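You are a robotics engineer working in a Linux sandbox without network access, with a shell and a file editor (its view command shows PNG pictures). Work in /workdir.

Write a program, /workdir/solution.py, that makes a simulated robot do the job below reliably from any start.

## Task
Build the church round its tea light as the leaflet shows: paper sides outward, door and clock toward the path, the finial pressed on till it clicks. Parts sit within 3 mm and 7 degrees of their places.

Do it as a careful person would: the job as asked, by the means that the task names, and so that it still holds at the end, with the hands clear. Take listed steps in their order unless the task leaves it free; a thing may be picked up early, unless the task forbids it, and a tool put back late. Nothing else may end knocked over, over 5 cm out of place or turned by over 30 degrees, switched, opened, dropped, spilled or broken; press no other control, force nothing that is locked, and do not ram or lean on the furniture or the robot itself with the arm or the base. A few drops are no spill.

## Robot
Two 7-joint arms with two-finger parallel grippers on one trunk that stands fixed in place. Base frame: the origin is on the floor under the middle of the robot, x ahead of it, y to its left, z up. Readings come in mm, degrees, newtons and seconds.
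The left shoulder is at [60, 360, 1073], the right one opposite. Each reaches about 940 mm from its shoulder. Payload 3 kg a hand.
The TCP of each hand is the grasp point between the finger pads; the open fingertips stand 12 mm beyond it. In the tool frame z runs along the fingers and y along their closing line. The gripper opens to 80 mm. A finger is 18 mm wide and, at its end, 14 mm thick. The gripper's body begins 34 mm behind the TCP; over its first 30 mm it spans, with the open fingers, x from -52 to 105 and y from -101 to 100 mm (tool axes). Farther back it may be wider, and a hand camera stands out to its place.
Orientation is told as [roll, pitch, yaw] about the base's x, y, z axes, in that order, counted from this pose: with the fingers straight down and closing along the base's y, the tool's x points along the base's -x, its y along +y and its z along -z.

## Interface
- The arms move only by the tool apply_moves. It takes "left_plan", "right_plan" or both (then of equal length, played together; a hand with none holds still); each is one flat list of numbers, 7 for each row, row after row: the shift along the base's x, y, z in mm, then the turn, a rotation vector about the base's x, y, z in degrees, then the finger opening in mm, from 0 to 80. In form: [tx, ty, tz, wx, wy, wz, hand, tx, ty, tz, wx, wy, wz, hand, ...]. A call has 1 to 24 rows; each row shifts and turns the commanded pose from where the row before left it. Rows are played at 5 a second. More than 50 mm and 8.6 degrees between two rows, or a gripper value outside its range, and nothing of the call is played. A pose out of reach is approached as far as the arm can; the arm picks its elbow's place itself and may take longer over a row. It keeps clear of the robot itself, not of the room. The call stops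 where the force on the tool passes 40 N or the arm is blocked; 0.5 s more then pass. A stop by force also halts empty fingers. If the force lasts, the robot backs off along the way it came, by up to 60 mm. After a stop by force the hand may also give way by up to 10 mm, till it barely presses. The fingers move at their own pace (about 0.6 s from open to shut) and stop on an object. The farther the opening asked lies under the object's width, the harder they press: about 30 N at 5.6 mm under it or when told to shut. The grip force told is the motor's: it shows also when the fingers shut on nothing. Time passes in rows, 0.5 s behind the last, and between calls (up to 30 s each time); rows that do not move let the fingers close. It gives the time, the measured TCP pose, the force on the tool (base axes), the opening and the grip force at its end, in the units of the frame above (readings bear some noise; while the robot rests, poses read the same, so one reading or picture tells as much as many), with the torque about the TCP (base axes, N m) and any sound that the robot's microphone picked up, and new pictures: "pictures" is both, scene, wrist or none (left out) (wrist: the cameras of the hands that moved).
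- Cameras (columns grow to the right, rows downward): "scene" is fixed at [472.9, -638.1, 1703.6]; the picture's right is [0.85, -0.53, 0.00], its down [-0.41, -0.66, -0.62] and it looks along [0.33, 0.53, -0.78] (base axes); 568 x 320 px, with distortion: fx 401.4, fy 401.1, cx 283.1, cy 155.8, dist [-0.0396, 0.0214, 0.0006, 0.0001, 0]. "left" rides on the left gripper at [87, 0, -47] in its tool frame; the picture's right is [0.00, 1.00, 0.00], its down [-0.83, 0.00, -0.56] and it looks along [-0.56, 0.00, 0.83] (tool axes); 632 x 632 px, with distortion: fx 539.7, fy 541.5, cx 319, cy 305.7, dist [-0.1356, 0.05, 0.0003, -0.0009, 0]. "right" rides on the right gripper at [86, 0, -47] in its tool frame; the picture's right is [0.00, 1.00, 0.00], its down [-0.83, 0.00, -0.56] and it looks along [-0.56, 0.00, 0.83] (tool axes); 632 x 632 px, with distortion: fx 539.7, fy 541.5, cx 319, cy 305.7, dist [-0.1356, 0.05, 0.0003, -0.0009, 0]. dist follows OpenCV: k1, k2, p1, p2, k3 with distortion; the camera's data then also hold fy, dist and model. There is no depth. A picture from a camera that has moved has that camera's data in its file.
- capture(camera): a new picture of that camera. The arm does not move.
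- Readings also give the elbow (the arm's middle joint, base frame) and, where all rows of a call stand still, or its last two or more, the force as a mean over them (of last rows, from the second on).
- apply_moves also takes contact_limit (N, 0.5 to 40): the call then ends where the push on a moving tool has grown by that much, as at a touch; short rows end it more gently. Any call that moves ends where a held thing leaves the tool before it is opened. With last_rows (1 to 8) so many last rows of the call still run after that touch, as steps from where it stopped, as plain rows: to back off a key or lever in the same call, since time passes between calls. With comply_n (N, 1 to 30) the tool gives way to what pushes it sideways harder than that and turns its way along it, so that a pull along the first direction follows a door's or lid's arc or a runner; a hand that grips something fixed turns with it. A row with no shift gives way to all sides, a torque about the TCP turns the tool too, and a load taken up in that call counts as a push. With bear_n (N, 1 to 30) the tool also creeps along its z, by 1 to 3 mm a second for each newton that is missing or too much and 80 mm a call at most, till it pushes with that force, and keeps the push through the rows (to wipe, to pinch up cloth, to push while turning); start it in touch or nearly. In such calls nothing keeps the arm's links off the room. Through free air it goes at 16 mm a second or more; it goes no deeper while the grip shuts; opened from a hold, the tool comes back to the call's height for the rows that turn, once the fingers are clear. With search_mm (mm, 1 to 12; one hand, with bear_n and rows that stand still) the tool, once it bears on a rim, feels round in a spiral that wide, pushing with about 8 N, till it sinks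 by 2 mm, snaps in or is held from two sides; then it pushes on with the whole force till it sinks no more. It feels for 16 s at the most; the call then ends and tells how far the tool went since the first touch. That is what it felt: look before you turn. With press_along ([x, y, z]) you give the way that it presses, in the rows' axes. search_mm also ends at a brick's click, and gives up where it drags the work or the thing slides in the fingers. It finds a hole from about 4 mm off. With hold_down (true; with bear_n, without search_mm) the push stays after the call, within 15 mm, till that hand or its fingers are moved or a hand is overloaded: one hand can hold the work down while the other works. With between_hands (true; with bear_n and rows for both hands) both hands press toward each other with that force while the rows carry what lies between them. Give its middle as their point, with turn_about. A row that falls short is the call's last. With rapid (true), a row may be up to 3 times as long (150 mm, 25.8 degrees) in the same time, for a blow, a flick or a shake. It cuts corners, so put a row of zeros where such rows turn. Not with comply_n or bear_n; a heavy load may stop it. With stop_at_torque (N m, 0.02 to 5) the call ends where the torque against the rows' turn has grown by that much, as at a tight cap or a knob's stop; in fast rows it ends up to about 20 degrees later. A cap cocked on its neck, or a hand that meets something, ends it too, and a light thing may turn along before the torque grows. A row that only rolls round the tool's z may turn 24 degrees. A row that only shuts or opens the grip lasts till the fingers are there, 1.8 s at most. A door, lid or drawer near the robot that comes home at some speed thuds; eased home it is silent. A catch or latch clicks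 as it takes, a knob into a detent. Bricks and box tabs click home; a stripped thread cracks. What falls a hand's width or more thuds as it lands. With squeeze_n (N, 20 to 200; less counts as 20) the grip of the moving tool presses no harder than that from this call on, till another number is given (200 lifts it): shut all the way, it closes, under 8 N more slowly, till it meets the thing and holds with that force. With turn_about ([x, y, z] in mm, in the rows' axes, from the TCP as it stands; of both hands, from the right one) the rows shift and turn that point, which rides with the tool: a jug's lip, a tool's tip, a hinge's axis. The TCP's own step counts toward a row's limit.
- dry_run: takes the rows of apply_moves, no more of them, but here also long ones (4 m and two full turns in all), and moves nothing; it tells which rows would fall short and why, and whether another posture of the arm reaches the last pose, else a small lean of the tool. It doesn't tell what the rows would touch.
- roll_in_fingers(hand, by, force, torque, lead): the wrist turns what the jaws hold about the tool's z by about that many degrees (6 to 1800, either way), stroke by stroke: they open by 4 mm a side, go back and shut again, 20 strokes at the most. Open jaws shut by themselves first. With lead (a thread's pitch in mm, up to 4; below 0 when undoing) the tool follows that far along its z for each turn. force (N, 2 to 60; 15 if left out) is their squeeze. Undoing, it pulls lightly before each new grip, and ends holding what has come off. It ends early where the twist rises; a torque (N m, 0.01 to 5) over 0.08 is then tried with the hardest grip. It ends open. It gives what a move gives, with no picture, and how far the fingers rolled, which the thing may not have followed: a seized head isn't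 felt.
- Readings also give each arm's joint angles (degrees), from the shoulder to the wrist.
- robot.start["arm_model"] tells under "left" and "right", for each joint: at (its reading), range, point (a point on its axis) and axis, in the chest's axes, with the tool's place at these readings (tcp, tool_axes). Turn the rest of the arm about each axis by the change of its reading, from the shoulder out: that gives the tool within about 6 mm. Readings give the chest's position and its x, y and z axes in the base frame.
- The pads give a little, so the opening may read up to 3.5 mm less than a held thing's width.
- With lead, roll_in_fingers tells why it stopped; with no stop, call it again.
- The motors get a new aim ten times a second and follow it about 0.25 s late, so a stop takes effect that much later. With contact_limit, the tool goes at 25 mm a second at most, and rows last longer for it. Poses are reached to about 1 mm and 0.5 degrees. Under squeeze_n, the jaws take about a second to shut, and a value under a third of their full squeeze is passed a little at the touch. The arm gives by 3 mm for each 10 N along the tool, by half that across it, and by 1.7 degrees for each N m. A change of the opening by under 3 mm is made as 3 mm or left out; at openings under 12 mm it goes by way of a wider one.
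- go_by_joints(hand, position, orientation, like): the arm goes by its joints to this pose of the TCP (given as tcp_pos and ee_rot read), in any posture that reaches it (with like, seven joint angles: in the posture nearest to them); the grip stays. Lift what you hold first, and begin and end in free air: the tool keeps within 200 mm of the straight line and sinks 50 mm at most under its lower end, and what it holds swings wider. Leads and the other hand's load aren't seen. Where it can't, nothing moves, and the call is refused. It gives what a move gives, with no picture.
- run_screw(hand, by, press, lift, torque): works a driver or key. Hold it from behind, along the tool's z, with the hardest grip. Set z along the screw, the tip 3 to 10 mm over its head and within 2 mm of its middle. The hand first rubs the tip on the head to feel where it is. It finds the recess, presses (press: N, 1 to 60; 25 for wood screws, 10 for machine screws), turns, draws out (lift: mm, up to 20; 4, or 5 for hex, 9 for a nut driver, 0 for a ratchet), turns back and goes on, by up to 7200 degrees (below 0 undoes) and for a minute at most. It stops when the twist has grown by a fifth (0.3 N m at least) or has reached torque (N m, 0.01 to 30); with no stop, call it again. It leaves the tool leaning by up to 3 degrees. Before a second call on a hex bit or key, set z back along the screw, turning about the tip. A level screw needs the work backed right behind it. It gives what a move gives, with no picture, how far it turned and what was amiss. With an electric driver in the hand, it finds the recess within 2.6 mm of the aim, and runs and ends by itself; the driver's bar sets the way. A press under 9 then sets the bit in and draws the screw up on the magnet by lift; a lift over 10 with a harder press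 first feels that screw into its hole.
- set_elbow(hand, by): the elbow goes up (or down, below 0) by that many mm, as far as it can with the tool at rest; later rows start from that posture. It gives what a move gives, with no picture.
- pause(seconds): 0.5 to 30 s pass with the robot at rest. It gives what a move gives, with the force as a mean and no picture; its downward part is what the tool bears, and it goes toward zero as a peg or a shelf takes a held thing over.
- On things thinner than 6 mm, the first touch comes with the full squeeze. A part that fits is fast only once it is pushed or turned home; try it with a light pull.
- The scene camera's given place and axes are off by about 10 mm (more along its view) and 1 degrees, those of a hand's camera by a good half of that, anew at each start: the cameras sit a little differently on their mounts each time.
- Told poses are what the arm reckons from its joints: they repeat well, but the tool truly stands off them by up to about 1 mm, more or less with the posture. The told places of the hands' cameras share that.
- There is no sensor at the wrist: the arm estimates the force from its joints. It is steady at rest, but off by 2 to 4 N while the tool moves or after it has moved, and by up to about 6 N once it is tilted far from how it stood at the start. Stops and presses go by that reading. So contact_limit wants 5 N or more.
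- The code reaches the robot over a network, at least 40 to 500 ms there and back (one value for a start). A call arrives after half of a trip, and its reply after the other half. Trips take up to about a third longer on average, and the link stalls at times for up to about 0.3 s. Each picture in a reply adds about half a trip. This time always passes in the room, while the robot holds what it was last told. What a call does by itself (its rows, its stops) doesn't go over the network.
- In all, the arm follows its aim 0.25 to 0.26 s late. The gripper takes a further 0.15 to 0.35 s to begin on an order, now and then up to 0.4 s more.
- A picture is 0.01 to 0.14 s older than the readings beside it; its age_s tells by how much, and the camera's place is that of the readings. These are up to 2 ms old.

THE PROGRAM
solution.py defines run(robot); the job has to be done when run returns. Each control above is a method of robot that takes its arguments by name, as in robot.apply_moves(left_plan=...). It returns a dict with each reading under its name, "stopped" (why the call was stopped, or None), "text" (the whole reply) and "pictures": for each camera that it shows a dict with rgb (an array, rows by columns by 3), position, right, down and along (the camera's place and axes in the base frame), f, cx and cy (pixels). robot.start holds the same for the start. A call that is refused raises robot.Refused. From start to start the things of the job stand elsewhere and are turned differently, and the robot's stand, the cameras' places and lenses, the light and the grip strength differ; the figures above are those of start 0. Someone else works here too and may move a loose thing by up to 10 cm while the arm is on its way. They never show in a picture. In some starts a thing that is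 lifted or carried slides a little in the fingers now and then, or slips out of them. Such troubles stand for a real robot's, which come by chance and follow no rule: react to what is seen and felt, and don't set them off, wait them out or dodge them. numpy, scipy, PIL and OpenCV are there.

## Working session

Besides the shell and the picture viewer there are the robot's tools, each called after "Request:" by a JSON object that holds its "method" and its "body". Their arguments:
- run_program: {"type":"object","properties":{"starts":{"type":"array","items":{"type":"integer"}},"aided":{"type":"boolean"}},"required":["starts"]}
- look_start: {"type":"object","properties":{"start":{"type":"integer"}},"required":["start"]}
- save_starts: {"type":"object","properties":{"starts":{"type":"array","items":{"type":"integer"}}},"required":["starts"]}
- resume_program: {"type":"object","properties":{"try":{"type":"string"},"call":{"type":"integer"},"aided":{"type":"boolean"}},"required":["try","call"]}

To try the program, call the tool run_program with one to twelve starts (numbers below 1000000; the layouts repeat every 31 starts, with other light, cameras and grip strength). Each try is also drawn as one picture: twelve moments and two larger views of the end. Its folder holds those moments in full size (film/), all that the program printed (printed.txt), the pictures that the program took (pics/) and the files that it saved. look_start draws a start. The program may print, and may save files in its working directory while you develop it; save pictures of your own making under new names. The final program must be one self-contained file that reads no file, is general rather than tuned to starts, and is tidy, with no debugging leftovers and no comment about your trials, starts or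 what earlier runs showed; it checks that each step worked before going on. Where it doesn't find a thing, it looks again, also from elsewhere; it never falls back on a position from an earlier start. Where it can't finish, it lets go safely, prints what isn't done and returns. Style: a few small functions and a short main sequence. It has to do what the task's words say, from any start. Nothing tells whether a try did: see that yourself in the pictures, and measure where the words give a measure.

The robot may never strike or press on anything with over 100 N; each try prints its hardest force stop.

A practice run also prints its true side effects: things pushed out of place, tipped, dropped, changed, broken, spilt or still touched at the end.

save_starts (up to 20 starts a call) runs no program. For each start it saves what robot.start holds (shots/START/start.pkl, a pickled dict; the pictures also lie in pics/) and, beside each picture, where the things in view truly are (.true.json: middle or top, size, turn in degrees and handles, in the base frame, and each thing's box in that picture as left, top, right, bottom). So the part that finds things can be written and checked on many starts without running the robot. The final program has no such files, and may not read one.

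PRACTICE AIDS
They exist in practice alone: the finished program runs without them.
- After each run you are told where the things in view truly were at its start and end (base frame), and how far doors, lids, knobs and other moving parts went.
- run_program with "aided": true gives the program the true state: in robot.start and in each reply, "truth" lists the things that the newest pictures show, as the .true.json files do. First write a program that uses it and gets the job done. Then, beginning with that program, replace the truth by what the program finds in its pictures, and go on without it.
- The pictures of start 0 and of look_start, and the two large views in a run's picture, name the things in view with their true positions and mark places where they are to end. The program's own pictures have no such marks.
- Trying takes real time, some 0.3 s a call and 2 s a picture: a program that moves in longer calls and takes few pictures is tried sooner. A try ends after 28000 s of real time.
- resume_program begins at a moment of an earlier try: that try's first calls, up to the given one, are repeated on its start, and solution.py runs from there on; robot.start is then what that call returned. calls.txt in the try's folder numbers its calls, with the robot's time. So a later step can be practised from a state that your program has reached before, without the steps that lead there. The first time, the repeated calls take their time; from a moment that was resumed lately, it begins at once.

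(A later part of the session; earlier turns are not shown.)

View /workdir/my/a.png

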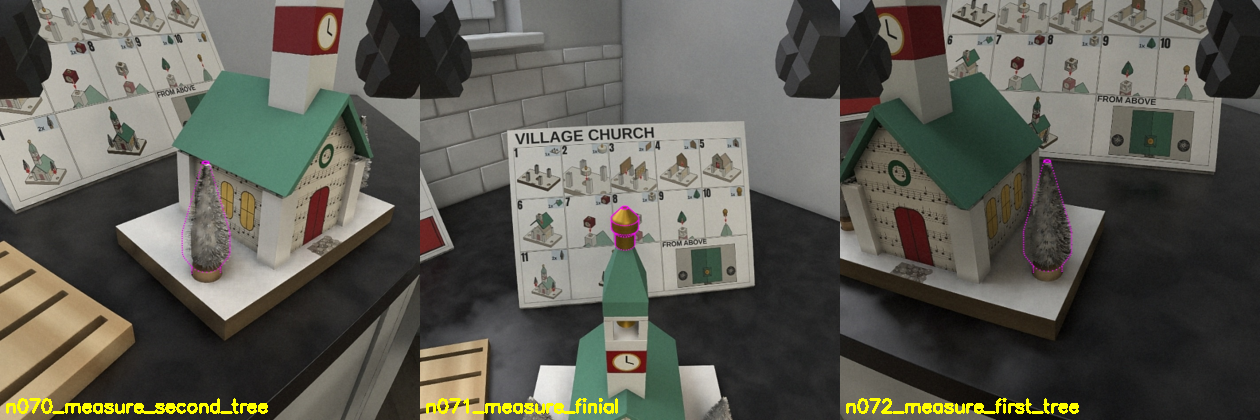

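```bash
cd /workdir && sed -n 1,420p solution.py
```

```text
import collections
import contextlib
import functools

import cv2
import numpy as np
from scipy.ndimage import gaussian_filter1d
from scipy.optimize import least_squares
from scipy.spatial import ConvexHull
from scipy.spatial.transform import Rotation

# ---------------------------------------------------------------- poses (4 x 4, mm)

UP = np.array([0.0, 0.0, 1.0])


def pose(at=(0, 0, 0), roll=0, pitch=0, yaw=0):
    T = np.eye(4)
    T[:3, :3] = Rotation.from_euler("xyz", [roll, pitch, yaw], degrees=True).as_matrix()
    T[:3, 3] = at
    return T


def frame(at, axes):
    """The pose of a point and three axes."""
    T = pose(at)
    T[:3, :3] = Rotation.from_matrix(np.array(axes).T).as_matrix()
    return T


def inv(T):
    return np.linalg.inv(T)


def carry(T, points):
    return np.asarray(points, float) @ T[:3, :3].T + T[:3, 3]


def spread(poses, points):
    return points @ poses[:, :3, :3].transpose(0, 2, 1) + poses[:, None, :3, 3]


def raised(T, height):
    return pose((0, 0, height)) @ T


def backed(tool, distance):
    """A tool pose drawn back as steeply as the pads allow."""
    return pose(distance * unit(UP - tool[2, 1] * tool[:3, 1])) @ tool


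def twist(step):
    """The pose of a shift (mm) and a rotation vector (degrees)."""
    T = pose(step[:3])
    T[:3, :3] = Rotation.from_rotvec(step[3:], degrees=True).as_matrix()
    return T


def untwist(T):
    return np.r_[T[:3, 3], Rotation.from_matrix(T[:3, :3]).as_rotvec(degrees=True)]


def gap(A, B):
    """Distance and angle between two poses."""
    step = untwist(inv(A) @ B)
    return np.linalg.norm(step[:3]), np.linalg.norm(step[3:])


def heading(T):
    return np.degrees(np.arctan2(T[1, 0], T[0, 0]))


def lean(T):
    return np.degrees(np.arccos(np.clip(T[2, 2], -1, 1)))


def unit(v):
    return v / np.maximum(np.linalg.norm(v, axis=-1, keepdims=True), 1e-9)


def first(row):
    return row[0]


# ---------------------------------------------------------------- shapes


class Solid:
    """A convex solid: its planes, and its edges with the normals of the faces that meet there."""

    def __init__(self, points, paint=None):
        hull = ConvexHull(np.asarray(points, float))
        self.paint = paint
        self.corners = hull.points[hull.vertices]
        self.triangles = hull.points[hull.simplices]
        self.normals = hull.equations[:, :3]
        self.planes = np.unique(hull.equations.round(5) + 0.0, axis=0)
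        self.middle = (self.corners.min(0) + self.corners.max(0)) / 2
        self.radius = np.linalg.norm(self.corners - self.middle, axis=1).max()
        self.edges = [(*hull.points[np.delete(hull.simplices[i], k)], self.normals[i], self.normals[j])
                      for i, row in enumerate(hull.neighbors) for k, j in enumerate(row)
                      if i < j and self.normals[i] @ self.normals[j] < 0.99999]

    def distance(self, points):
        return (points @ self.planes[:, :3].T + self.planes[:, 3]).max(1)

    def hides(self, eye, points):
        """Which sight lines from the eye to the points pass through the solid, and do not just graze it."""
        rays = points - eye
        near = np.linalg.norm(np.cross(unit(rays), self.middle - eye), axis=1) < self.radius
        start = self.planes[:, :3] @ eye + self.planes[:, 3] + 0.15
        rate = rays[near] @ self.planes[:, :3].T
        cross = -start / np.where(abs(rate) < 1e-9, 1e-9, rate)
        enter = np.where(rate < -1e-9, cross, 0).max(1, initial=0)
        leave = np.where(rate > -1e-9, cross, 1).min(1, initial=1)
        near[near] = enter < leave
        return near


@functools.lru_cache(None)
def skin(solid, step):
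    """Points spread over a solid's faces."""
    points = []
    for corners in solid.triangles:
        count = int(np.linalg.norm(corners - np.roll(corners, 1, 0), axis=1).max() / step * 1.5) + 1
        shares = [(i, j, count - i - j) for i in range(count + 1) for j in range(count + 1 - i)]
        points.append(np.array(shares) @ corners / count)
    points = np.vstack([solid.corners] + points)
    return points[np.unique(np.floor(points / step + 0.5), axis=0, return_index=True)[1]]


def skins(solids, step):
    return np.vstack([skin(solid, step) for solid in solids])


class Shape:
    """Solids and flat outlines, with points spread along all their edges. Marks are solids that repaint the skin."""

    def __init__(self, solids, outlines=(), marks=(), step=2.0):
        self.solids, self.outlines, self.marks, self.step, self.paint = solids, outlines, marks, step, solids[0].paint
        self.corners = np.vstack([s.corners for s in solids])
        self.middle = (self.corners.min(0) + self.corners.max(0)) / 2
        edges = [e for s in solids for e in s.edges]
        edges += [(a, b, n, n) for line, n in outlines for a, b in zip(line, np.roll(line, -1, 0))]
        rows = []
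        for a, b, left, right in edges:
            count = max(1, int(np.linalg.norm(b - a) / step))
            rows += [(a + (b - a) * (i + 0.5) / count, unit(b - a), left, right) for i in range(count)]
        self.points, self.along, self.left, self.right = np.array(rows, float).transpose(1, 0, 2)
        bend = (self.left * self.right).sum(1)
        self.sharp = (bend < 0.85) | (bend > 0.99999)

    def dots(self):
        """Points on the skin, by paint."""
        points = skins(self.solids, 1.5 * self.step)
        paints = np.array([s.paint for s in self.solids for _ in skin(s, 1.5 * self.step)], object)
        for mark in self.marks:
            paints[mark.distance(points) < 0] = mark.paint
        return {paint: points[paints == paint] for paint in dict.fromkeys(paints) if paint}

    def bearing(self, placed):
        """This shape joined with the bare solids of shapes placed in its frame."""
        solids = [Solid(carry(T, solid.corners)) for shape, T in placed for solid in shape.solids]
        return Shape(self.solids + solids, self.outlines, self.marks, self.step) if solids else self

    def hides(self, eye, points):
        return np.any([s.hides(eye, points) for s in self.solids], axis=0)

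    def showing(self, eye):
        """Indices of the edge points that an eye, given in the shape's frame, can see."""
        sight = unit(eye - self.points)
        left, right = (self.left * sight).sum(1), (self.right * sight).sum(1)
        index = np.flatnonzero((left * right < 0) | (self.sharp & (np.minimum(left, right) > 0.1)))
        return index[~self.hides(eye, self.points[index])]


def unhidden(eye, points, placed):
    """Which points an eye sees with none of the placed shapes before them."""
    clear = np.ones(len(points), bool)
    for shape, T in placed:
        back = inv(T)
        clear[clear] = ~shape.hides(carry(back, eye), carry(back, points[clear]))
    return clear


def square(x, y, z, at=(0, 0)):
    return [(at[0] + i * x, at[1] + j * y, z) for i, j in ((-1, -1), (1, -1), (1, 1), (-1, 1))]


def circle(radius, z, at=(0, 0), count=24):
    angles = np.arange(count) * 2 * np.pi / count
    return [(at[0] + radius * np.cos(a), at[1] + radius * np.sin(a), z) for a in angles]


def box(x, y, z, paint=None):
    return Solid([(i, j, k) for i in x for j in y for k in z], paint)


def turned(profile, paint=None):
    return Solid([p for radius, z in profile for p in circle(radius, z)], paint)


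def slab(outline, y, paint=None):
    return Solid([(x, j, z) for x, z in outline for j in y], paint)


def dial(radius, z):
    return [(x, z + y) for x, y, _ in circle(radius, 0)]


# ---------------------------------------------------------------- the kit and the hand, in their own frames
# A part's origin is the middle of its underside; its front (paper, clock, path) faces -y.

DOWN = pose(pitch=180)
SLOTS = (-63, -21, 21, 63)
STUB = -24.7
PAPER = (-4, -2.9)
OBLONG = [(-48, 0), (48, 0), (48, 66), (-48, 66)]
GABLE = [(-44, 0), (44, 0), (44, 74), (0, 118), (-44, 74)]


def chamfered(x, y, z, cut, paint):
    x, y = sorted(x), sorted(y)
    top = [(i, j, z[1]) for i in (x[0] + cut, x[1] - cut) for j in (y[0] + cut, y[1] - cut)]
    return Solid([(i, j, k) for i in x for j in y for k in (z[0], z[1] - cut)] + top, paint)


def peg(z, y=0):
    return chamfered((-6, 6), (y - 6, y + 6), (z, z + 8), 1.5, "wood")


def base_shape():
    inner, groove, outer, across = (-9, -3.35), (-3.35, 3.35), (3.35, 9), (-9, 9)
    bars = ((groove, groove), (inner, inner), (outer, (-9, 3.35)), (across, outer))
    posts = [chamfered(i * (48 + np.array(x)), j * (52 + np.array(y)), (20, 82.2), 1.2, "white")
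             for i in (-1, 1) for j in (-1, 1) for x, y in bars]
    holes = [circle(19.7, 20, count=40), circle(11.55, 20, (-98, -30)), circle(11.55, 20, (98, -30))]
    return Shape([box((-120, 120), (-75, 75), (0.4, 20), "white")] + posts, [(np.array(h), UP) for h in holes],
                 [Solid([(x, y, z + i) for x, y, z in hole for i in (-1, 1)], "wood") for hole in holes], 4)


def roof_shape():
    halves = [slab([(0, 60), (i * 59.9, 0), (i * 53.7, 0), (0, 53.7)], (-66, 66), "green") for i in (-1, 1)]
    stub = [slab([(0, 59.9), (i * 17, 43), (i * 17, 83), (0, 83)], (STUB - 17, STUB + 17), "white") for i in (-1, 1)]
    return Shape(halves + stub + [peg(83, STUB)], step=2.5)


def block_shape(height, paint, marks=()):
    return Shape([box((-17, 17), (-17, 17), (0, height), paint), peg(height)], marks=marks, step=1.5)


def wall_shape(outline, marks):
    return Shape([slab(outline, (-3, 3), "wood")], marks=[slab(outline, PAPER, "paper")] + marks)


BASE = base_shape()
ROOF = roof_shape()
HOLDER = Shape([box((-58, 58), (-82.5, 82.5), (0, 18), "wood")], step=3)
WALL = wall_shape(OBLONG, [box((x - 7, x + 7), PAPER, (18, 48), "gold") for x in (-24, 0, 24)])
DOOR_GABLE = wall_shape(GABLE, [box((-13, 13), PAPER, (0, 47), "red")])
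BLUE_GABLE = wall_shape(GABLE, [slab(dial(16, 59), PAPER, "blue")])
CLOCK = block_shape(30, "red", [slab(dial(10, 15.5), (-18, -16), "dial")])
BELFRY = block_shape(40, "white")
SPIRE = Shape([Solid(square(17, 17, 0) + square(17, 17, 16.6) + square(5, 5, 55), "green"),
               turned([(2.5, 55), (2.5, 61.5), (1, 63)], "wood")], step=1.5)
FINIAL = Shape([turned([(7, 0), (7, 11)], "gold"),
                turned([(7, 11), (9.5, 14.2), (9.5, 21.7), (2.2, 30)], "gold")], step=1)
TEA_LIGHT = Shape([turned([(19, 0), (19, 18)], "white"), turned([(2.5, 18), (4.5, 24), (0.7, 36)], "gold")], step=1.5)
TREE = Shape([turned([(12, 16), (17.5, 26), (17, 42), (2, 95)], "bristle"), turned([(10.9, 0), (10.9, 16)], "wood")])
LEAFLET = Shape([Solid([(x, y, z) for x in (-210, 210) for y, z in ((0, 5.5), (150, 265.5), (152, 264), (2, 4))],
                       "white")], step=8)


@functools.lru_cache(None)
def hand_shape(opening, whole=True):
    """The fingers at an opening and, if whole, the gripper's body, its camera and the wrist."""
    solids = []
    for side in (-1, 1):
        def level(half, near, far, z):
            return [(x, side * (opening / 2 + y), z) for x in (-half, half) for y in (near, far)]
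        solids += [Solid(level(9, 0, 14, 12) + level(9, 0, 15, -6.5)),
                   Solid(level(10, 6, 16, -6.5) + level(11, 12, 28, -25) + level(11, 12, 28, -34))]
    if whole:
        solids += [Solid(square(20, 101, -34) + square(31, 104, -100) + square(31, 95, -150)),
                   box((-52, -26), (-19, 19), (-84, -44)),
                   slab([(71, -62), (91, -45), (108, -64), (92, -83), (25, -104), (25, -90)], (-18, 18))]
    return Shape(solids, step=5)


def tip_shape(opening):
    """The bright plates that the hand's camera sees on the fingertips."""
    return Shape([box((10.08, 10.1), side * (opening / 2 + np.array([9, 13.8])), (-6.65, 8.85), "white")
                  for side in (-1, 1)], step=1)


# ---------------------------------------------------------------- pictures and edge fitting

NUDGES = [twist(0.1 * axis) for axis in np.eye(6)]
PAINTS = {"white": ((-0.04, 0.05), (-0.1, 0.05), (0.9, 9)),
          "paper": ((-0.01, 0.07), (-0.16, -0.02), (0.5, 9)),
          "dial": ((-0.02, 0.22), (-0.28, 0.02), (0.3, 9)),
          "wood": ((0.08, 0.25), (-0.36, -0.17), (0.2, 9)),
          "gold": ((0.08, 0.3), (-1.3, -0.42), (0.1, 9)),
          "red": ((0.45, 1.3), (-0.15, 0.15), (-0.1, 9)),
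          "green": ((-0.55, -0.28), (-0.25, -0.08), (0.1, 9)),
          "blue": ((-0.6, -0.1), (0.2, 0.9), (-0.2, 9)),
          "bristle": ((-0.05, 0.07), (-0.1, 0.03), (0.35, 1.25))}


def disc(radius):
    return cv2.getStructuringElement(cv2.MORPH_ELLIPSE, (2 * radius + 1,) * 2)


class View:
    """One picture, from a camera at tool @ mount. Blinds are the placed shapes of the fingers before it."""

    def __init__(self, picture, tool, mount, blinds):
        self.tool, self.mount, self.blinds = tool, mount, blinds
        self.focal = np.array([picture["f"], picture.get("fy", picture["f"])], float)
        self.centre = np.array([picture["cx"], picture["cy"]], float)
        self.dist = np.array(picture.get("dist", np.zeros(5)), float)
        self.rgb = np.asarray(picture["rgb"], np.uint8)
        self.size = np.array(self.rgb.shape[1::-1])
        self.grains, self.tints = {}, {}

    @property
    def camera(self):
        return self.tool @ self.mount

    def lens(self, points):
        x, y = (points[:, :2] / np.maximum(points[:, 2:], 1)).T.clip(-1.3, 1.3)
        k1, k2, p1, p2, k3 = self.dist
        r = x * x + y * y
        scale = 1 + r * (k1 + r * (k2 + r * k3))
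        bent = [x * scale + 2 * p1 * x * y + p2 * (r + 2 * x * x), y * scale + p1 * (r + 2 * y * y) + 2 * p2 * x * y]
        return np.column_stack(bent) * self.focal + self.centre

    def project(self, points):
        return self.lens(carry(inv(self.camera), points))

    def inside(self, pixels, border=3):
        return ((pixels >= border) & (pixels <= self.size - 1 - border)).all(1)

    def rays(self, pixels):
        plain = (np.asarray(pixels, float).reshape(-1, 1, 2) - self.centre) / self.focal
        plain = cv2.undistortPoints(plain, np.eye(3), self.dist)[:, 0]
        return np.column_stack([plain, np.ones(len(plain))]) @ self.camera[:3, :3].T

    def ground(self, pixels, z):
        """Where the sight lines of pixels meet the level z."""
        eye, rays = self.camera[:3, 3], self.rays(pixels)
        return eye + rays * ((z - eye[2]) / np.minimum(rays[:, 2:], -1e-3))

    def free(self, points, others=()):
        """Which points lie in the picture with neither the hand nor one of the other things before them."""
        return self.inside(self.project(points)) & unhidden(self.camera[:3, 3], points, self.blinds + list(others))

    def edges(self, shape, T, others=()):
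        """The visible edge points of a shape: index, pixel and the edge's normal in the picture."""
        index = shape.showing(carry(inv(T), self.camera[:3, 3]))
        index = index[self.free(carry(T, shape.points[index]), others)]
        pixels = self.project(carry(T, shape.points[index]))
        along = self.project(carry(T, shape.points[index] + 0.2 * shape.along[index])) - pixels
        return index, pixels, unit(along)[:, ::-1] * [1, -1]

    def cover(self, placed):
        """The pixels that placed shapes take up."""
        mask = np.zeros(self.rgb.shape[:2], np.uint8)
        for shape, T in placed:
            for solid in shape.solids:
                corners = carry(inv(self.camera) @ T, solid.corners)
                if corners[:, 2].min() > 1:
                    cv2.fillConvexPoly(mask, cv2.convexHull(np.rint(self.lens(corners)).astype(np.int32)), 1)
        return mask

    def vacant(self, others):
        """The pixels well clear of the hand and the other things."""
        return cv2.dilate(self.cover(self.blinds + list(others)), np.ones((7, 7), np.uint8)) == 0

    def colours(self):
        """Per pixel, the logarithms of redness, blueness and brightness against the dark counter."""
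        image = cv2.GaussianBlur(self.rgb.astype(np.float32), (0, 0), 1) + 8
        level = image.mean(2)
        image = np.log(image / np.median(image[level <= np.percentile(level, 40)], axis=0))
        return np.dstack([image[..., 0] - image[..., 1], image[..., 2] - image[..., 1], image.max(2)])

    def tint(self, paint):
        """Per pixel, how well it matches a paint, from 0 to 1."""
        if paint not in self.tints:
            low, high = np.array(PAINTS[paint], np.float32).T
            miss = np.maximum(low - self.colours, self.colours - high).clip(0) / np.float32([0.04, 0.05, 0.2])
            match = np.exp(-np.square(miss).sum(2))
            if paint == "bristle":
                level = self.colours[..., 2]
                rough = cv2.medianBlur(abs(level - cv2.GaussianBlur(level, (0, 0), 2.5)), 5)
                match *= np.clip(cv2.GaussianBlur(rough, (0, 0), 3) / 0.016 - 0.4, 0, 1)
                match = cv2.morphologyEx(cv2.medianBlur(match, 5), cv2.MORPH_OPEN, disc(6))
            self.tints = dict([*self.tints.items()][-2:] + [(paint, match)])
        return self.tints[paint]

    def grain(self, blur):
        """Per pixel, the direction of the colour steps near it as a doubled-angle vector of length 0 to 1."""
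        if blur not in self.grains:
            image = cv2.GaussianBlur(np.sqrt(self.rgb.astype(np.float32) + 20) * 24, (0, 0), 1.0)
            x, y = (cv2.Sobel(image, -1, *axis, scale=1 / 8) for axis in ((1, 0), (0, 1)))
            tensor = np.dstack([(x * x - y * y).sum(2), (2 * x * y).sum(2), (x * x + y * y).sum(2)])
            tensor = cv2.GaussianBlur(tensor[..., :2] / (tensor[..., 2:] + 20), (0, 0), blur)
            self.grains = {blur: tensor * max(1, blur / 1.5)}
        return self.grains[blur]

    def steps(self, pixels, normals, reach):
        """The three strongest colour steps across each edge point: offsets in pixels, and strengths."""
        offsets = np.arange(-reach - 2.5, reach + 2.6, 0.5)
        image, profile = self.rgb.astype(np.float32), 0
        for side in (-1.2, 0, 1.2):
            middle = pixels + side * normals[:, ::-1] * [1, -1]
            where = (middle[:, None] + offsets[:, None] * normals[:, None]).astype(np.float32)
            profile = profile + cv2.remap(image, where, None, cv2.INTER_LINEAR, borderMode=cv2.BORDER_REPLICATE) / 3
```

```bash
cd /workdir && sed -n 420,860p solution.py
```

```text
            profile = profile + cv2.remap(image, where, None, cv2.INTER_LINEAR, borderMode=cv2.BORDER_REPLICATE) / 3
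        slope = np.linalg.norm(gaussian_filter1d(profile, 1.3, axis=1, order=1), axis=2) * 2
        before, here, after = slope[:, 3:-5], slope[:, 4:-4], slope[:, 5:-3]
        peaks = np.where((here > before) & (here >= after), here, 0)
        where = offsets[4:-4] + 0.25 * (before - after) / np.minimum(before - 2 * here + after, -1e-6)
        best = np.argsort(-peaks, axis=1)[:, :3]
        return np.take_along_axis(where, best, 1), np.take_along_axis(peaks, best, 1)


def pixel_slopes(view, points, axes):
    """How the pixels of points move per unit of each part of a twist about the given axes, a pose."""
    pixels, local = view.project(points), carry(inv(axes), points)
    return np.array([view.project(carry(axes @ nudge, local)) - pixels for nudge in NUDGES]) / 0.1


def match_edges(view, shape, T, axes, reach, others):
    """Per visible edge point: how a twist moves it across its edge, its miss in pixels, and a weight."""
    index, pixels, normals = view.edges(shape, T, others)
    if len(index) < 4:
        return np.zeros((0, 6)), np.zeros(0), np.zeros(0)
    offsets, strengths = view.steps(pixels, normals, reach)
    trust = np.clip((strengths - 2.5) / 10, 0, 1) * (strengths / (strengths[:, :1] + 1e-6)) ** 0.5
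    weights = trust / (1 + (offsets / (0.4 * reach)) ** 2) ** 2
    best = weights.argmax(1)[:, None]
    slopes = (pixel_slopes(view, carry(T, shape.points[index]), axes) * normals).sum(2).T
    return slopes, np.take_along_axis(offsets, best, 1)[:, 0], np.take_along_axis(weights, best, 1)[:, 0]


def fit(views, shape, T, pivot, slack, others=(), reaches=(6, 4, 3, 2, 2)):
    """Slide a shape's edges onto the pictures. Slack is how far it may stray, per axis of the pivot, a frame
    that rides on the shape. Gives the pose and the share of the visible edge that was found there."""
    stiffness, strayed = 1 / np.square(np.array(slack, float)), np.zeros(6)
    for reach in reaches:
        matches = [match_edges(view, shape, T, T @ pivot, reach, others) for view in views]
        slopes, misses, weights = (np.concatenate(part) for part in zip(*matches))
        if len(misses) < 8:
            return T, 0.0
        robust = weights
        for _ in range(4):
            weighted = slopes.T * robust
            step = np.linalg.solve(weighted @ slopes + np.diag(stiffness), weighted @ misses - stiffness * strayed)
            robust = weights / (1 + ((misses - slopes @ step) / (0.3 * reach)) ** 2)
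        T, strayed = T @ pivot @ twist(step) @ inv(pivot), strayed + step
    return T, float(np.mean((weights > 0.03) & (abs(misses - slopes @ step) < 1.2)))


def grid(spans, step):
    """All twists within the half widths given per axis; step is one number or one per axis."""
    axes = [np.linspace(-half, half, 2 * int(np.ceil(half / size)) + 1)
            for half, size in zip(spans, np.broadcast_to(step, 6))]
    return np.stack(np.meshgrid(*axes), -1).reshape(-1, 6)


def search(views, shape, guesses, pivot, twists, blur=2.0, others=(), keep=3, paint=False):
    """The poses, among the guesses moved by the small twists, that lie best along the pictures' edges
    and, if asked, on the shape's paint."""
    def sample(view, image, points, weights, T):
        pixels, slopes = view.project(carry(T, points)), pixel_slopes(view, carry(T, points), T @ pivot)
        places = (np.float32(pixels + np.tensordot(batch, slopes, 1)) for batch in batches)
        values = (cv2.remap(image, where, None, cv2.INTER_NEAREST, borderMode=cv2.BORDER_REPLICATE) for where in places)
        return np.concatenate([np.tensordot(value, weights, weights.ndim) for value in values])

    found, dots = [], shape.dots[shape.paint]
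    dots, batches = dots[::len(dots) // 60 + 1], np.array_split(twists, len(twists) // 1000 + 1)
    for T in guesses:
        total, count = np.zeros(len(twists)), 0
        for view in views:
            index, _, normals = view.edges(shape, T, others)
            some = np.unique(np.linspace(0, len(index) - 1, min(len(index), 160)).astype(int))
            (x, y), count = normals[some].T, count + len(some)
            if len(some):
                total += sample(view, view.grain(blur), shape.points[index[some]], np.c_[x * x - y * y, 2 * x * y], T)
            if paint:
                total += sample(view, view.tint(shape.paint), dots, np.full(len(dots), len(some) / len(dots)), T)
        for _ in range(keep if len(guesses) < 4 else 1):
            best = total.argmax()
            found.append((total[best] / (count + 10), T @ pivot @ twist(twists[best]) @ inv(pivot)))
            total[np.linalg.norm(twists - twists[best], axis=1) < 3] = -1e3
    return [T for _, T in sorted(found, key=first, reverse=True)[:keep]]


def best_fit(views, shape, starts, pivot, slack, others=(), reaches=(6, 4, 3, 2, 2)):
    return max((fit(views, shape, T, pivot, slack, others, reaches) for T in starts), key=lambda pair: pair[1])


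def level_pivot(shape, T):
    """A frame in the middle of a shape that is level when the shape stands at T."""
    pivot = pose(shape.middle)
    if lean(T) > 20:
        pivot[:3, :3] = T[:3, :3].T
    return pivot


# ---------------------------------------------------------------- finding things

CELL = 4.0


def patch(shape, rest):
    """The middle and the half sides of the low part of a shape that lies in a rest."""
    corners = carry(rest, shape.corners)
    corners = corners[corners[:, 2] < 70]
    return (corners.min(0) + corners.max(0)) / 2, np.ptp(corners[:, :2], axis=0).clip(18, None) / 2


def spots(views, shape, rest, centre, radius, others, count):
    """The places near centre, a point on the table, where a patch of the shape's paint and size stands out."""
    middle, half = patch(shape, rest)
    ticks = np.arange(-radius, radius + 1, CELL)
    cells = np.stack(np.meshgrid(ticks, ticks, [min(middle[2], 30)]), -1)[:, :, 0] + centre
    tint, seen = np.zeros((2, len(ticks), len(ticks)))
    for view in views:
        pixels = view.project(cells.reshape(-1, 3)).reshape(*tint.shape, 2).astype(np.float32)
        pixels[np.linalg.norm(cells - view.camera[:3, 3], axis=2) > 750] = -9
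        vacant = view.vacant(others).astype(np.float32)
        tint += cv2.remap(view.tint(shape.paint) * vacant, pixels, None, cv2.INTER_LINEAR)
        seen += cv2.remap(vacant, pixels, None, cv2.INTER_LINEAR)
    tint = cv2.morphologyEx(((tint + 0.1) / (seen + 0.25)).astype(np.float32), cv2.MORPH_CLOSE, np.ones((5, 5)))
    score = 0
    reach = int(np.hypot(*half) / CELL) + 7
    plane = np.stack(np.meshgrid(*[np.arange(-reach, reach + 1) * CELL] * 2), -1)
    for yaw in np.arange(0, 180, 600 / half.max() if half.max() > 30 else 180):
        out = (abs(plane @ pose(yaw=yaw)[:2, :2]) - half).max(2)
        inside, ring = out < -1, (out > 7) & (out < 24)
        score = np.maximum(score, cv2.filter2D(tint, -1, inside / inside.sum() - ring / ring.sum()))
    found = []
    while len(found) < count and score.max() > 0.1:
        found.append(cells[np.unravel_index(score.argmax(), score.shape)] * [1, 1, 0] + centre * UP)
        score[np.linalg.norm((cells - found[-1])[..., :2], axis=2) < 1.3 * half.max() + 12] = 0
    return found


def best_views(views, point, others, count=3):
    """The views that show a point best: near, unhidden and well inside the picture."""
    def merit(view):
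        margin = (view.size / 2 - abs(view.project(point[None])[0] - view.size / 2)).min()
        return min(margin, 90) * (0.2 + view.free(point[None], others)[0]) / np.linalg.norm(view.camera[:3, 3] - point)
    return sorted((view for view in views if merit(view) > 0), key=lambda view: -merit(view))[:count]


def likeness(views, shape, T, others):
    """How well the paints show on a shape standing at T, how much its paint shows round it,
    and the share of it that the best view has in sight."""
    matches, halo, sight = collections.defaultdict(list), [], 0
    for view in views:
        shown = []
        for paint, dots in shape.dots.items():
            dots = carry(T, dots[~shape.hides(carry(inv(T), view.camera[:3, 3]), dots)])
            free = view.free(dots, others)
            x, y = np.rint(view.project(dots[free])).astype(int).T
            matches[paint] += view.tint(paint)[y, x].tolist()
            shown += free.tolist()
        away, sight = cv2.distanceTransform(1 - view.cover([(shape, T)]), cv2.DIST_L2, 3), max(sight, np.mean(shown))
        halo += view.tint(shape.paint)[(away > 4) & (away < 12) & view.vacant(others)].tolist()
    weights = {paint: len(match) ** 0.25 for paint, match in matches.items() if len(match) > 5}
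    inside = sum(weight * np.mean(matches[paint]) for paint, weight in weights.items())
    return inside / (sum(weights.values()) + 0.1), sum(halo) / (len(halo) + 20), sight


def facing(eye, shape, T):
    """Those dots of the last mark on the front of a shape standing at T that face an eye."""
    dots = carry(T, shape.dots[shape.marks[-1].paint])
    return dots[unit(eye - dots) @ T[:3, 1] < -0.22]


def painted(views, shape, T, others):
    """How well its last mark shows on the front of a shape standing at T; below 0 if no picture shows that place."""
    scores, paint = [], shape.marks[-1].paint
    for view in views:
        dots = facing(view.camera[:3, 3], shape, T)
        x, y = np.rint(view.project(dots[view.free(dots, others)])).astype(int).T
        if len(x) > 0.25 * len(shape.dots[paint]):
            scores.append(view.tint(paint)[y, x].mean())
    return np.percentile(scores, 75) if scores else -1


def apart(shape, T, others):
    """Whether a shape at T is another thing than those that are known already."""
    return all(np.linalg.norm(carry(T, shape.middle) - carry(at, other.middle)) > 24 for other, at in others)


def locate(views, shape, guesses, others, spans, slack=(3, 3, 0.3, 0.01, 0.01, 3)):
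    """The best pose within spans (per axis of a level frame) of the guesses, and its merit, from 0 to about 1."""
    pivot, coarse = level_pivot(shape, guesses[0]), max(1, max(spans[:3]) / 8)
    degree = np.degrees(1.5 * coarse / np.linalg.norm(shape.corners[:, :2] - shape.middle[:2], axis=1).max())
    twists = grid(spans, (coarse, coarse, 2 * coarse, degree, degree, degree))
    found = []
    for T in search(views, shape, guesses, pivot, twists, 1 + coarse, others, 6 if shape is FINIAL else 4, True):
        T, share = fit(views, shape, T, pivot, slack, others)
        paint, halo, sight = likeness(views, shape, T, others)
        found.append(((share + paint - halo) / 2 * min(1, sight / (0.1 if shape is LEAFLET else 0.4)), T))
    return max(found, key=first)


def find(views, shape, rests, turns, centre, radius, others, count, enough=0.72, rise=0):
    """Poses of a shape lying in one of its rests near centre, with their merits, the best first."""
    found = []
    for spot in spots(views, shape, rests[0], centre, radius, others, count):
        if found and max(map(first, found)) > enough:
            break
        near = best_views(views, spot + patch(shape, rests[0])[0] * UP, others)
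        for rest in rests if near else ():
            size, whole = np.ptp(shape.corners, axis=0).max(), 360 if lean(rest) > 20 else 360 / turns
            step = 0 if whole < 20 else 30 if size < 70 else 15
            middle = pose(-patch(shape, rest)[0] * [1, 1, 0]) @ rest
            guesses = [pose(spot, yaw=yaw) @ middle for yaw in np.arange(0, whole, step or 360)]
            span = np.clip(size / 2.5, 10, 24)
            slack = (3, 3, 0.3 + rise / 4, 0.01, 0.01, 3)
            merit, T = locate(near, shape, guesses, others, (span, span, rise, 0, 0, step / 2), slack)
            found.append((merit, T))
            if 0.35 < merit < 0.85:
                finer = locate(near, shape, [T], others, (7, 7, 0, 0, 0, step / 6), slack)
                found[-1] = max(found[-1], finer, key=first)
    return sorted(found, key=first, reverse=True)


def scan(views, shape, poses):
    """How well a shape lies along the pictures' edges and on its paints, at many poses that differ by a shift."""
    def pixels(view, points):
        return view.project(spread(poses, points).reshape(-1, 3)).reshape(len(poses), -1, 2).astype(np.float32)

    total = 0
    for view in views:
        eye = carry(inv(poses.mean(0)), view.camera[:3, 3])
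        index = shape.showing(eye)
        index = index[::len(index) // 36 + 1]
        where = pixels(view, shape.points[index])
        x, y = unit(pixels(view, shape.points[index] + shape.along[index]) - where).transpose(2, 0, 1)
        grain = cv2.remap(view.grain(4), where, None, cv2.INTER_NEAREST)
        shown = {paint: dots[~shape.hides(eye, dots)] for paint, dots in shape.dots.items()}
        tints = [cv2.remap(view.tint(paint), pixels(view, dots[::int(len(dots) ** 0.6)]), None, cv2.INTER_NEAREST)
                 for paint, dots in shown.items() if len(dots)]
        total += (grain[..., 0] * (y * y - x * x) - grain[..., 1] * 2 * x * y).mean(1) + np.hstack(tints).mean(1) / 2
    return total / len(views)


def landings(views, shape, turn, cells, room):
    """The two best poses, with their scores, of a shape that is turned so and has come down over one of the cells."""
    poses = np.tile(turn @ pose(-shape.middle), (len(cells), 1, 1))
    poses[:, :3, 3] += cells
    points = spread(poses, skins(shape.solids, 8))
    heights = room.heights(points, 0)
    drop = (np.minimum(heights, room.table + 20) - points[..., 2]).max(1) + turn[2, 3]
    poses[:, 2, 3] += drop
    buried = (heights > np.maximum(points[..., 2] + drop[:, None] + 3, room.table + 22)).mean(1)
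    scores = scan(views, shape, poses) - np.minimum(3 * buried, 0.5)
    elsewhere = np.linalg.norm(cells - cells[scores.argmax()], axis=1) > 25
    return [(scores[i], poses[i]) for i in (scores.argmax(), np.where(elsewhere, scores, -9).argmax())]


def settle(views, shape, T, room, others):
    """The merit and the pose that refine a rough one: level or, if that fits clearly better, leaning."""
    pivot, found = pose(shape.middle) @ frame((0, 0, 0), T[:3, :3]), []
    for spans, steps, slack, bonus in (((6, 6, 0, 0, 0, 10), 2, (3, 3, 0.3, 0.01, 0.01, 3), 0.04),
                                       ((4, 4, 9, 10, 10, 10), (2, 2, 3, 5, 5, 5), [3] * 6, 0)):
        start = search(views, shape, [T], pivot, grid(spans, steps), 2.5, others, 1, True)[0]
        fitted, share = fit(views, shape, start, pivot, slack, others, (8, 6, 4, 3, 2, 2))
        paint, halo, sight = likeness(views, shape, fitted, others)
        points = carry(fitted, np.vstack([shape.middle, skins(shape.solids, 4)]))
        depth = np.min([solid.distance(carry(inv(at), points)) for other, at in others for solid in other.solids], 0)
        buried = np.mean((depth < -1.5) & (points[:, 2] > room.table + 21) | (points[:, 2] < room.table - 3))
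        merit = (2 * share + paint - halo) / 3 * min(1, sight / 0.4) - 3 * buried + bonus
        found.append((merit * (depth[0] > 1), fitted))
    return max(found, key=first)


def rummage(views, shape, turns, centre, radius, room, others):
    """The merit and the pose of a shape that has fallen near centre and lies about in one of the turns."""
    cells = grid((radius, radius, 0, 0, 0, 0), 6 if radius > 50 else 3)[:, :3]
    cells = cells[np.linalg.norm(cells, axis=1) < radius] + centre * [1, 1, 0]
    rough = sorted((pair for turn in turns for pair in landings(views, shape, turn, cells, room)), key=first)
    return max((settle(views, shape, T, room, others) for _, T in rough[-14:]), key=first)


# ---------------------------------------------------------------- arms

BALL = unit(np.array([p for p in np.ndindex(5, 5, 5) if 0 in p or 4 in p]) - 2.0)
FOREARM = ((0, 0, 55), (0, 40, 55), (0, 80, 53), (55, 90, 42), (105, 85, 42), (155, 60, 48), (210, 20, 58),
           (265, 0, 60), (320, 0, 60), (375, 0, 60))


class Trouble(Exception):
    """A step did not go as planned. The weight tells how much of the patience for a part that uses up."""

    def __init__(self, why, weight=1):
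        super().__init__(why)
        self.weight = weight


class Lost(Trouble):
    """A thing is not where it was thought to be, and has to be looked for."""

    def __init__(self, why, *things, weight=1):
        super().__init__(why, weight)
        for thing in things:
            thing.lost = True


class Chain:
    """An arm's kinematics, for many postures at once."""

    def __init__(self, model, chest):
        self.zero = np.array(model["at"], float)
        self.points = carry(chest, model["point"])
        self.axes = unit(np.array(model["axis"], float)) @ chest[:3, :3].T
        self.home = chest @ frame(model["tcp"], model["tool_axes"])
        low, high = np.array(model["range"], float).T
        self.low = np.maximum(low + 5, [-160, -70, -65, 33, -115, -20, -360])
        self.high = np.minimum(high - 5, [160, 85, 65, 165, 115, 170, 360])

    def forward(self, joints):
        """Tool poses, and the points and axes of the joints."""
        turn, shift, points, axes = np.eye(3)[None], np.zeros((len(joints), 3)), [], []
        for angle, point, axis in zip((joints - self.zero).T, self.points, self.axes):
            points.append(turn @ point + shift)
            axes.append(turn @ axis + 0 * shift)
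            turn = turn @ Rotation.from_rotvec(np.outer(angle, axis), degrees=True).as_matrix()
            shift = points[-1] - turn @ point
        tools = np.tile(np.eye(4), (len(joints), 1, 1))
        tools[:, :3, :3], tools[:, :3, 3] = turn, shift
        return tools @ self.home, np.stack(points, 1), np.stack(axes, 1)

    def follow(self, targets, joints, rounds=16):
        """Postures for the targets, reached from the given ones, and which of them got there."""
        joints, reached, busy = np.array(joints, float), np.zeros(len(targets), bool), np.arange(len(targets))
        for _ in range(rounds):
            now, wanted = joints[busy], targets[busy]
            tools, points, axes = self.forward(now)
            turn = Rotation.from_matrix(wanted[:, :3, :3] @ tools[:, :3, :3].transpose(0, 2, 1))
            error = np.hstack([wanted[:, :3, 3] - tools[:, :3, 3], 3 * turn.as_rotvec(degrees=True)])
            reached[busy] = np.linalg.norm(error, axis=1) < 0.5
            slopes = np.concatenate([np.radians(np.cross(axes, tools[:, None, :3, 3] - points)), 3 * axes], 2)
            ease = np.tile([1, 1, 0.15, 1, 0.6, 1, 1], (len(now), 1))
            for _ in range(2):
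                eased = slopes * ease[..., None]
                step = (eased @ np.linalg.solve(slopes.transpose(0, 2, 1) @ eased + 0.1 * np.eye(6),
                                                error[..., None]))[..., 0]
                ease[((now >= self.high) & (step > 0)) | ((now <= self.low) & (step < 0))] = 1e-4
            step *= np.minimum(1, 25 / (abs(step).max(1, keepdims=True) + 1e-9))
            joints[busy] = np.where(reached[busy, None], now, np.clip(now + step, self.low, self.high))
            busy = busy[~reached[busy]]
            if not len(busy):
                break
        return joints, reached

    def strain(self, joints):
        """How awkward postures are: near their limits, stretched or twisted."""
        room = np.minimum(joints - self.low, self.high - joints)
        return (np.clip(1 - room / 20, 0, 1) ** 2).sum(1) * 2 + (joints[:, 2] / 50) ** 2 + (joints[:, 4] / 90) ** 2

    def outline(self, joints):
        """Tool poses, and points on balls that stand for the forearm and the wrist."""
        tools, points, axes = self.forward(joints)
        wrist, down = points[:, 5], tools[:, :3, 2]
        along = axes[:, 4] * np.sign(self.axes[4] @ (self.points[5] - self.points[3]))
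        inward = unit(np.cross(points[:, 6] - wrist, down)) * np.sign(self.axes[0, 2])
        balls = [(wrist - back * along + aside * inward, radius) for back, aside, radius in FOREARM]
        balls += [(tools[:, :3, 3] - back * down, 46) for back in (150, 190, 230, 260)]
        return tools, np.concatenate([centre[:, None] + radius * BALL for centre, radius in balls], 1)

    def solve(self, targets, barred=None):
        """The easiest posture for each target and its strain, which is infinite where there is none."""
        reach = targets[:, :3, 3] - 200 * targets[:, :3, 2] - self.points[0]
        swing = np.degrees(np.arctan2(reach[:, 1], reach[:, 0])) * np.sign(self.axes[0, 2])
        seeds = np.array([[-0.6 * elbow, 20, elbow, 90, 0, 70, wrist] for elbow in (0, -40, 40)
                          for wrist in (-160, -45, 70)])[:, None] + np.outer(swing, np.eye(7)[0])
        joints, reached = self.follow(np.tile(targets, (len(seeds), 1, 1)), seeds.reshape(-1, 7), 20)
        if barred and reached.any():
            reached[reached] = ~barred(joints[reached])
        strain = np.where(reached, self.strain(joints), np.inf).reshape(len(seeds), -1)
        return joints.reshape(seeds.shape)[strain.argmin(0), np.arange(len(targets))], strain.min(0)


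class Arm:
    """One arm with its gripper. Its camera stands at tool @ mount and its load, if any, at tool @ hold.
    Moves count from aim, the commanded pose, which is kept in step with the readings.
    Bumps are the postures in which it has met something on its way."""

    def __init__(self, robot, name):
        start, picture = robot.start, robot.start["pictures"][name]
        self.robot, self.name, self.side = robot, name, 1 if name == "left" else -1
        self.chain = Chain(start["arm_model"][name], frame(start["chest position"], start["chest axes"]))
        self.calibrated, self.parked, self.load, self.hold, self.aim, self.clicks = False, False, None, None, None, 0
        self.bumps = np.zeros((0, 7))
        self.read(start)
        self.mount = inv(self.tool) @ frame(picture["position"], [picture[k] for k in ("right", "down", "along")])
        self.grip = min(80.0, self.opening)

    def read(self, reply):
        self.reply = reply
        self.tool = pose(reply[f"{self.name}_tcp_pos"], *reply[f"{self.name}_ee_rot"]) @ DOWN
        self.joints = np.array(reply[f"{self.name}_joint angles"], float)
        self.opening = float(reply[f"{self.name}_opening"])
        self.push = float(reply[f"{self.name}_contact_force"][2])
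        self.clicks += any(sound in str(reply.get("heard")) for sound in ("snap", "click"))
        if reply["stopped"] or "out of reach" in reply["text"] or self.aim is None:
            self.aim = self.tool.copy()
        elif abs(self.push) < 8:
            self.aim = self.aim @ twist(0.6 * untwist(inv(self.aim) @ self.tool))
        if self.load and (self.opening < 1.5 or "left the tool" in str(reply["stopped"])):
            thing, self.load = self.load, None
            thing.last = self.tool @ self.hold
            raise Lost("it slipped out of the fingers", thing)

    def trace(self, poses, **options):
        """Pass through poses, one a row; False if the move was stopped."""
        for done in range(0, len(poses), 24):
            plan = []
            for T in poses[done:done + 24]:
                plan += [*(T - self.aim)[:3, 3].tolist(), *untwist(T @ inv(self.aim))[3:].tolist(), self.grip]
                self.aim = T.copy()
            try:
                self.read(self.robot.apply_moves(**{f"{self.name}_plan": plan}, **options))
            except self.robot.Refused as refusal:
                self.aim = self.tool.copy()
                raise Trouble(f"a move was refused: {refusal}") from refusal
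            if self.reply["stopped"]:
                return False
        return True

    def move(self, T, pace, **options):
        """Go straight to a pose at pace mm a row; False if the move was stopped."""
        way, (length, angle) = untwist(inv(self.aim) @ T), gap(self.aim, T)
        count = 1 + int(max(length / pace, angle / min(7, pace / 2)))
        return self.trace([self.aim @ twist(way * (i + 1) / count) for i in range(count)], **options)

    def go(self, T, pace=15.0, **options):
        if max(gap(self.aim, T)) > 0.1 and not self.move(T, pace, **options):
            raise Trouble(f"the {self.name} hand met something")

    def descend(self, T):
        """Go to a pose through air that should be free, ready to stop at a touch."""
        self.go(T, 5, contact_limit=12)

    def swing(self, joints):
        """Go by the joints into a posture or, if the robot refuses that, by rows along the same way."""
        far = abs(joints - self.joints).max()
        if far < 1:
            return
        tool = self.chain.forward(joints[None])[0][0]
        angles = Rotation.from_matrix((tool @ DOWN)[:3, :3]).as_euler("xyz", degrees=True)
```

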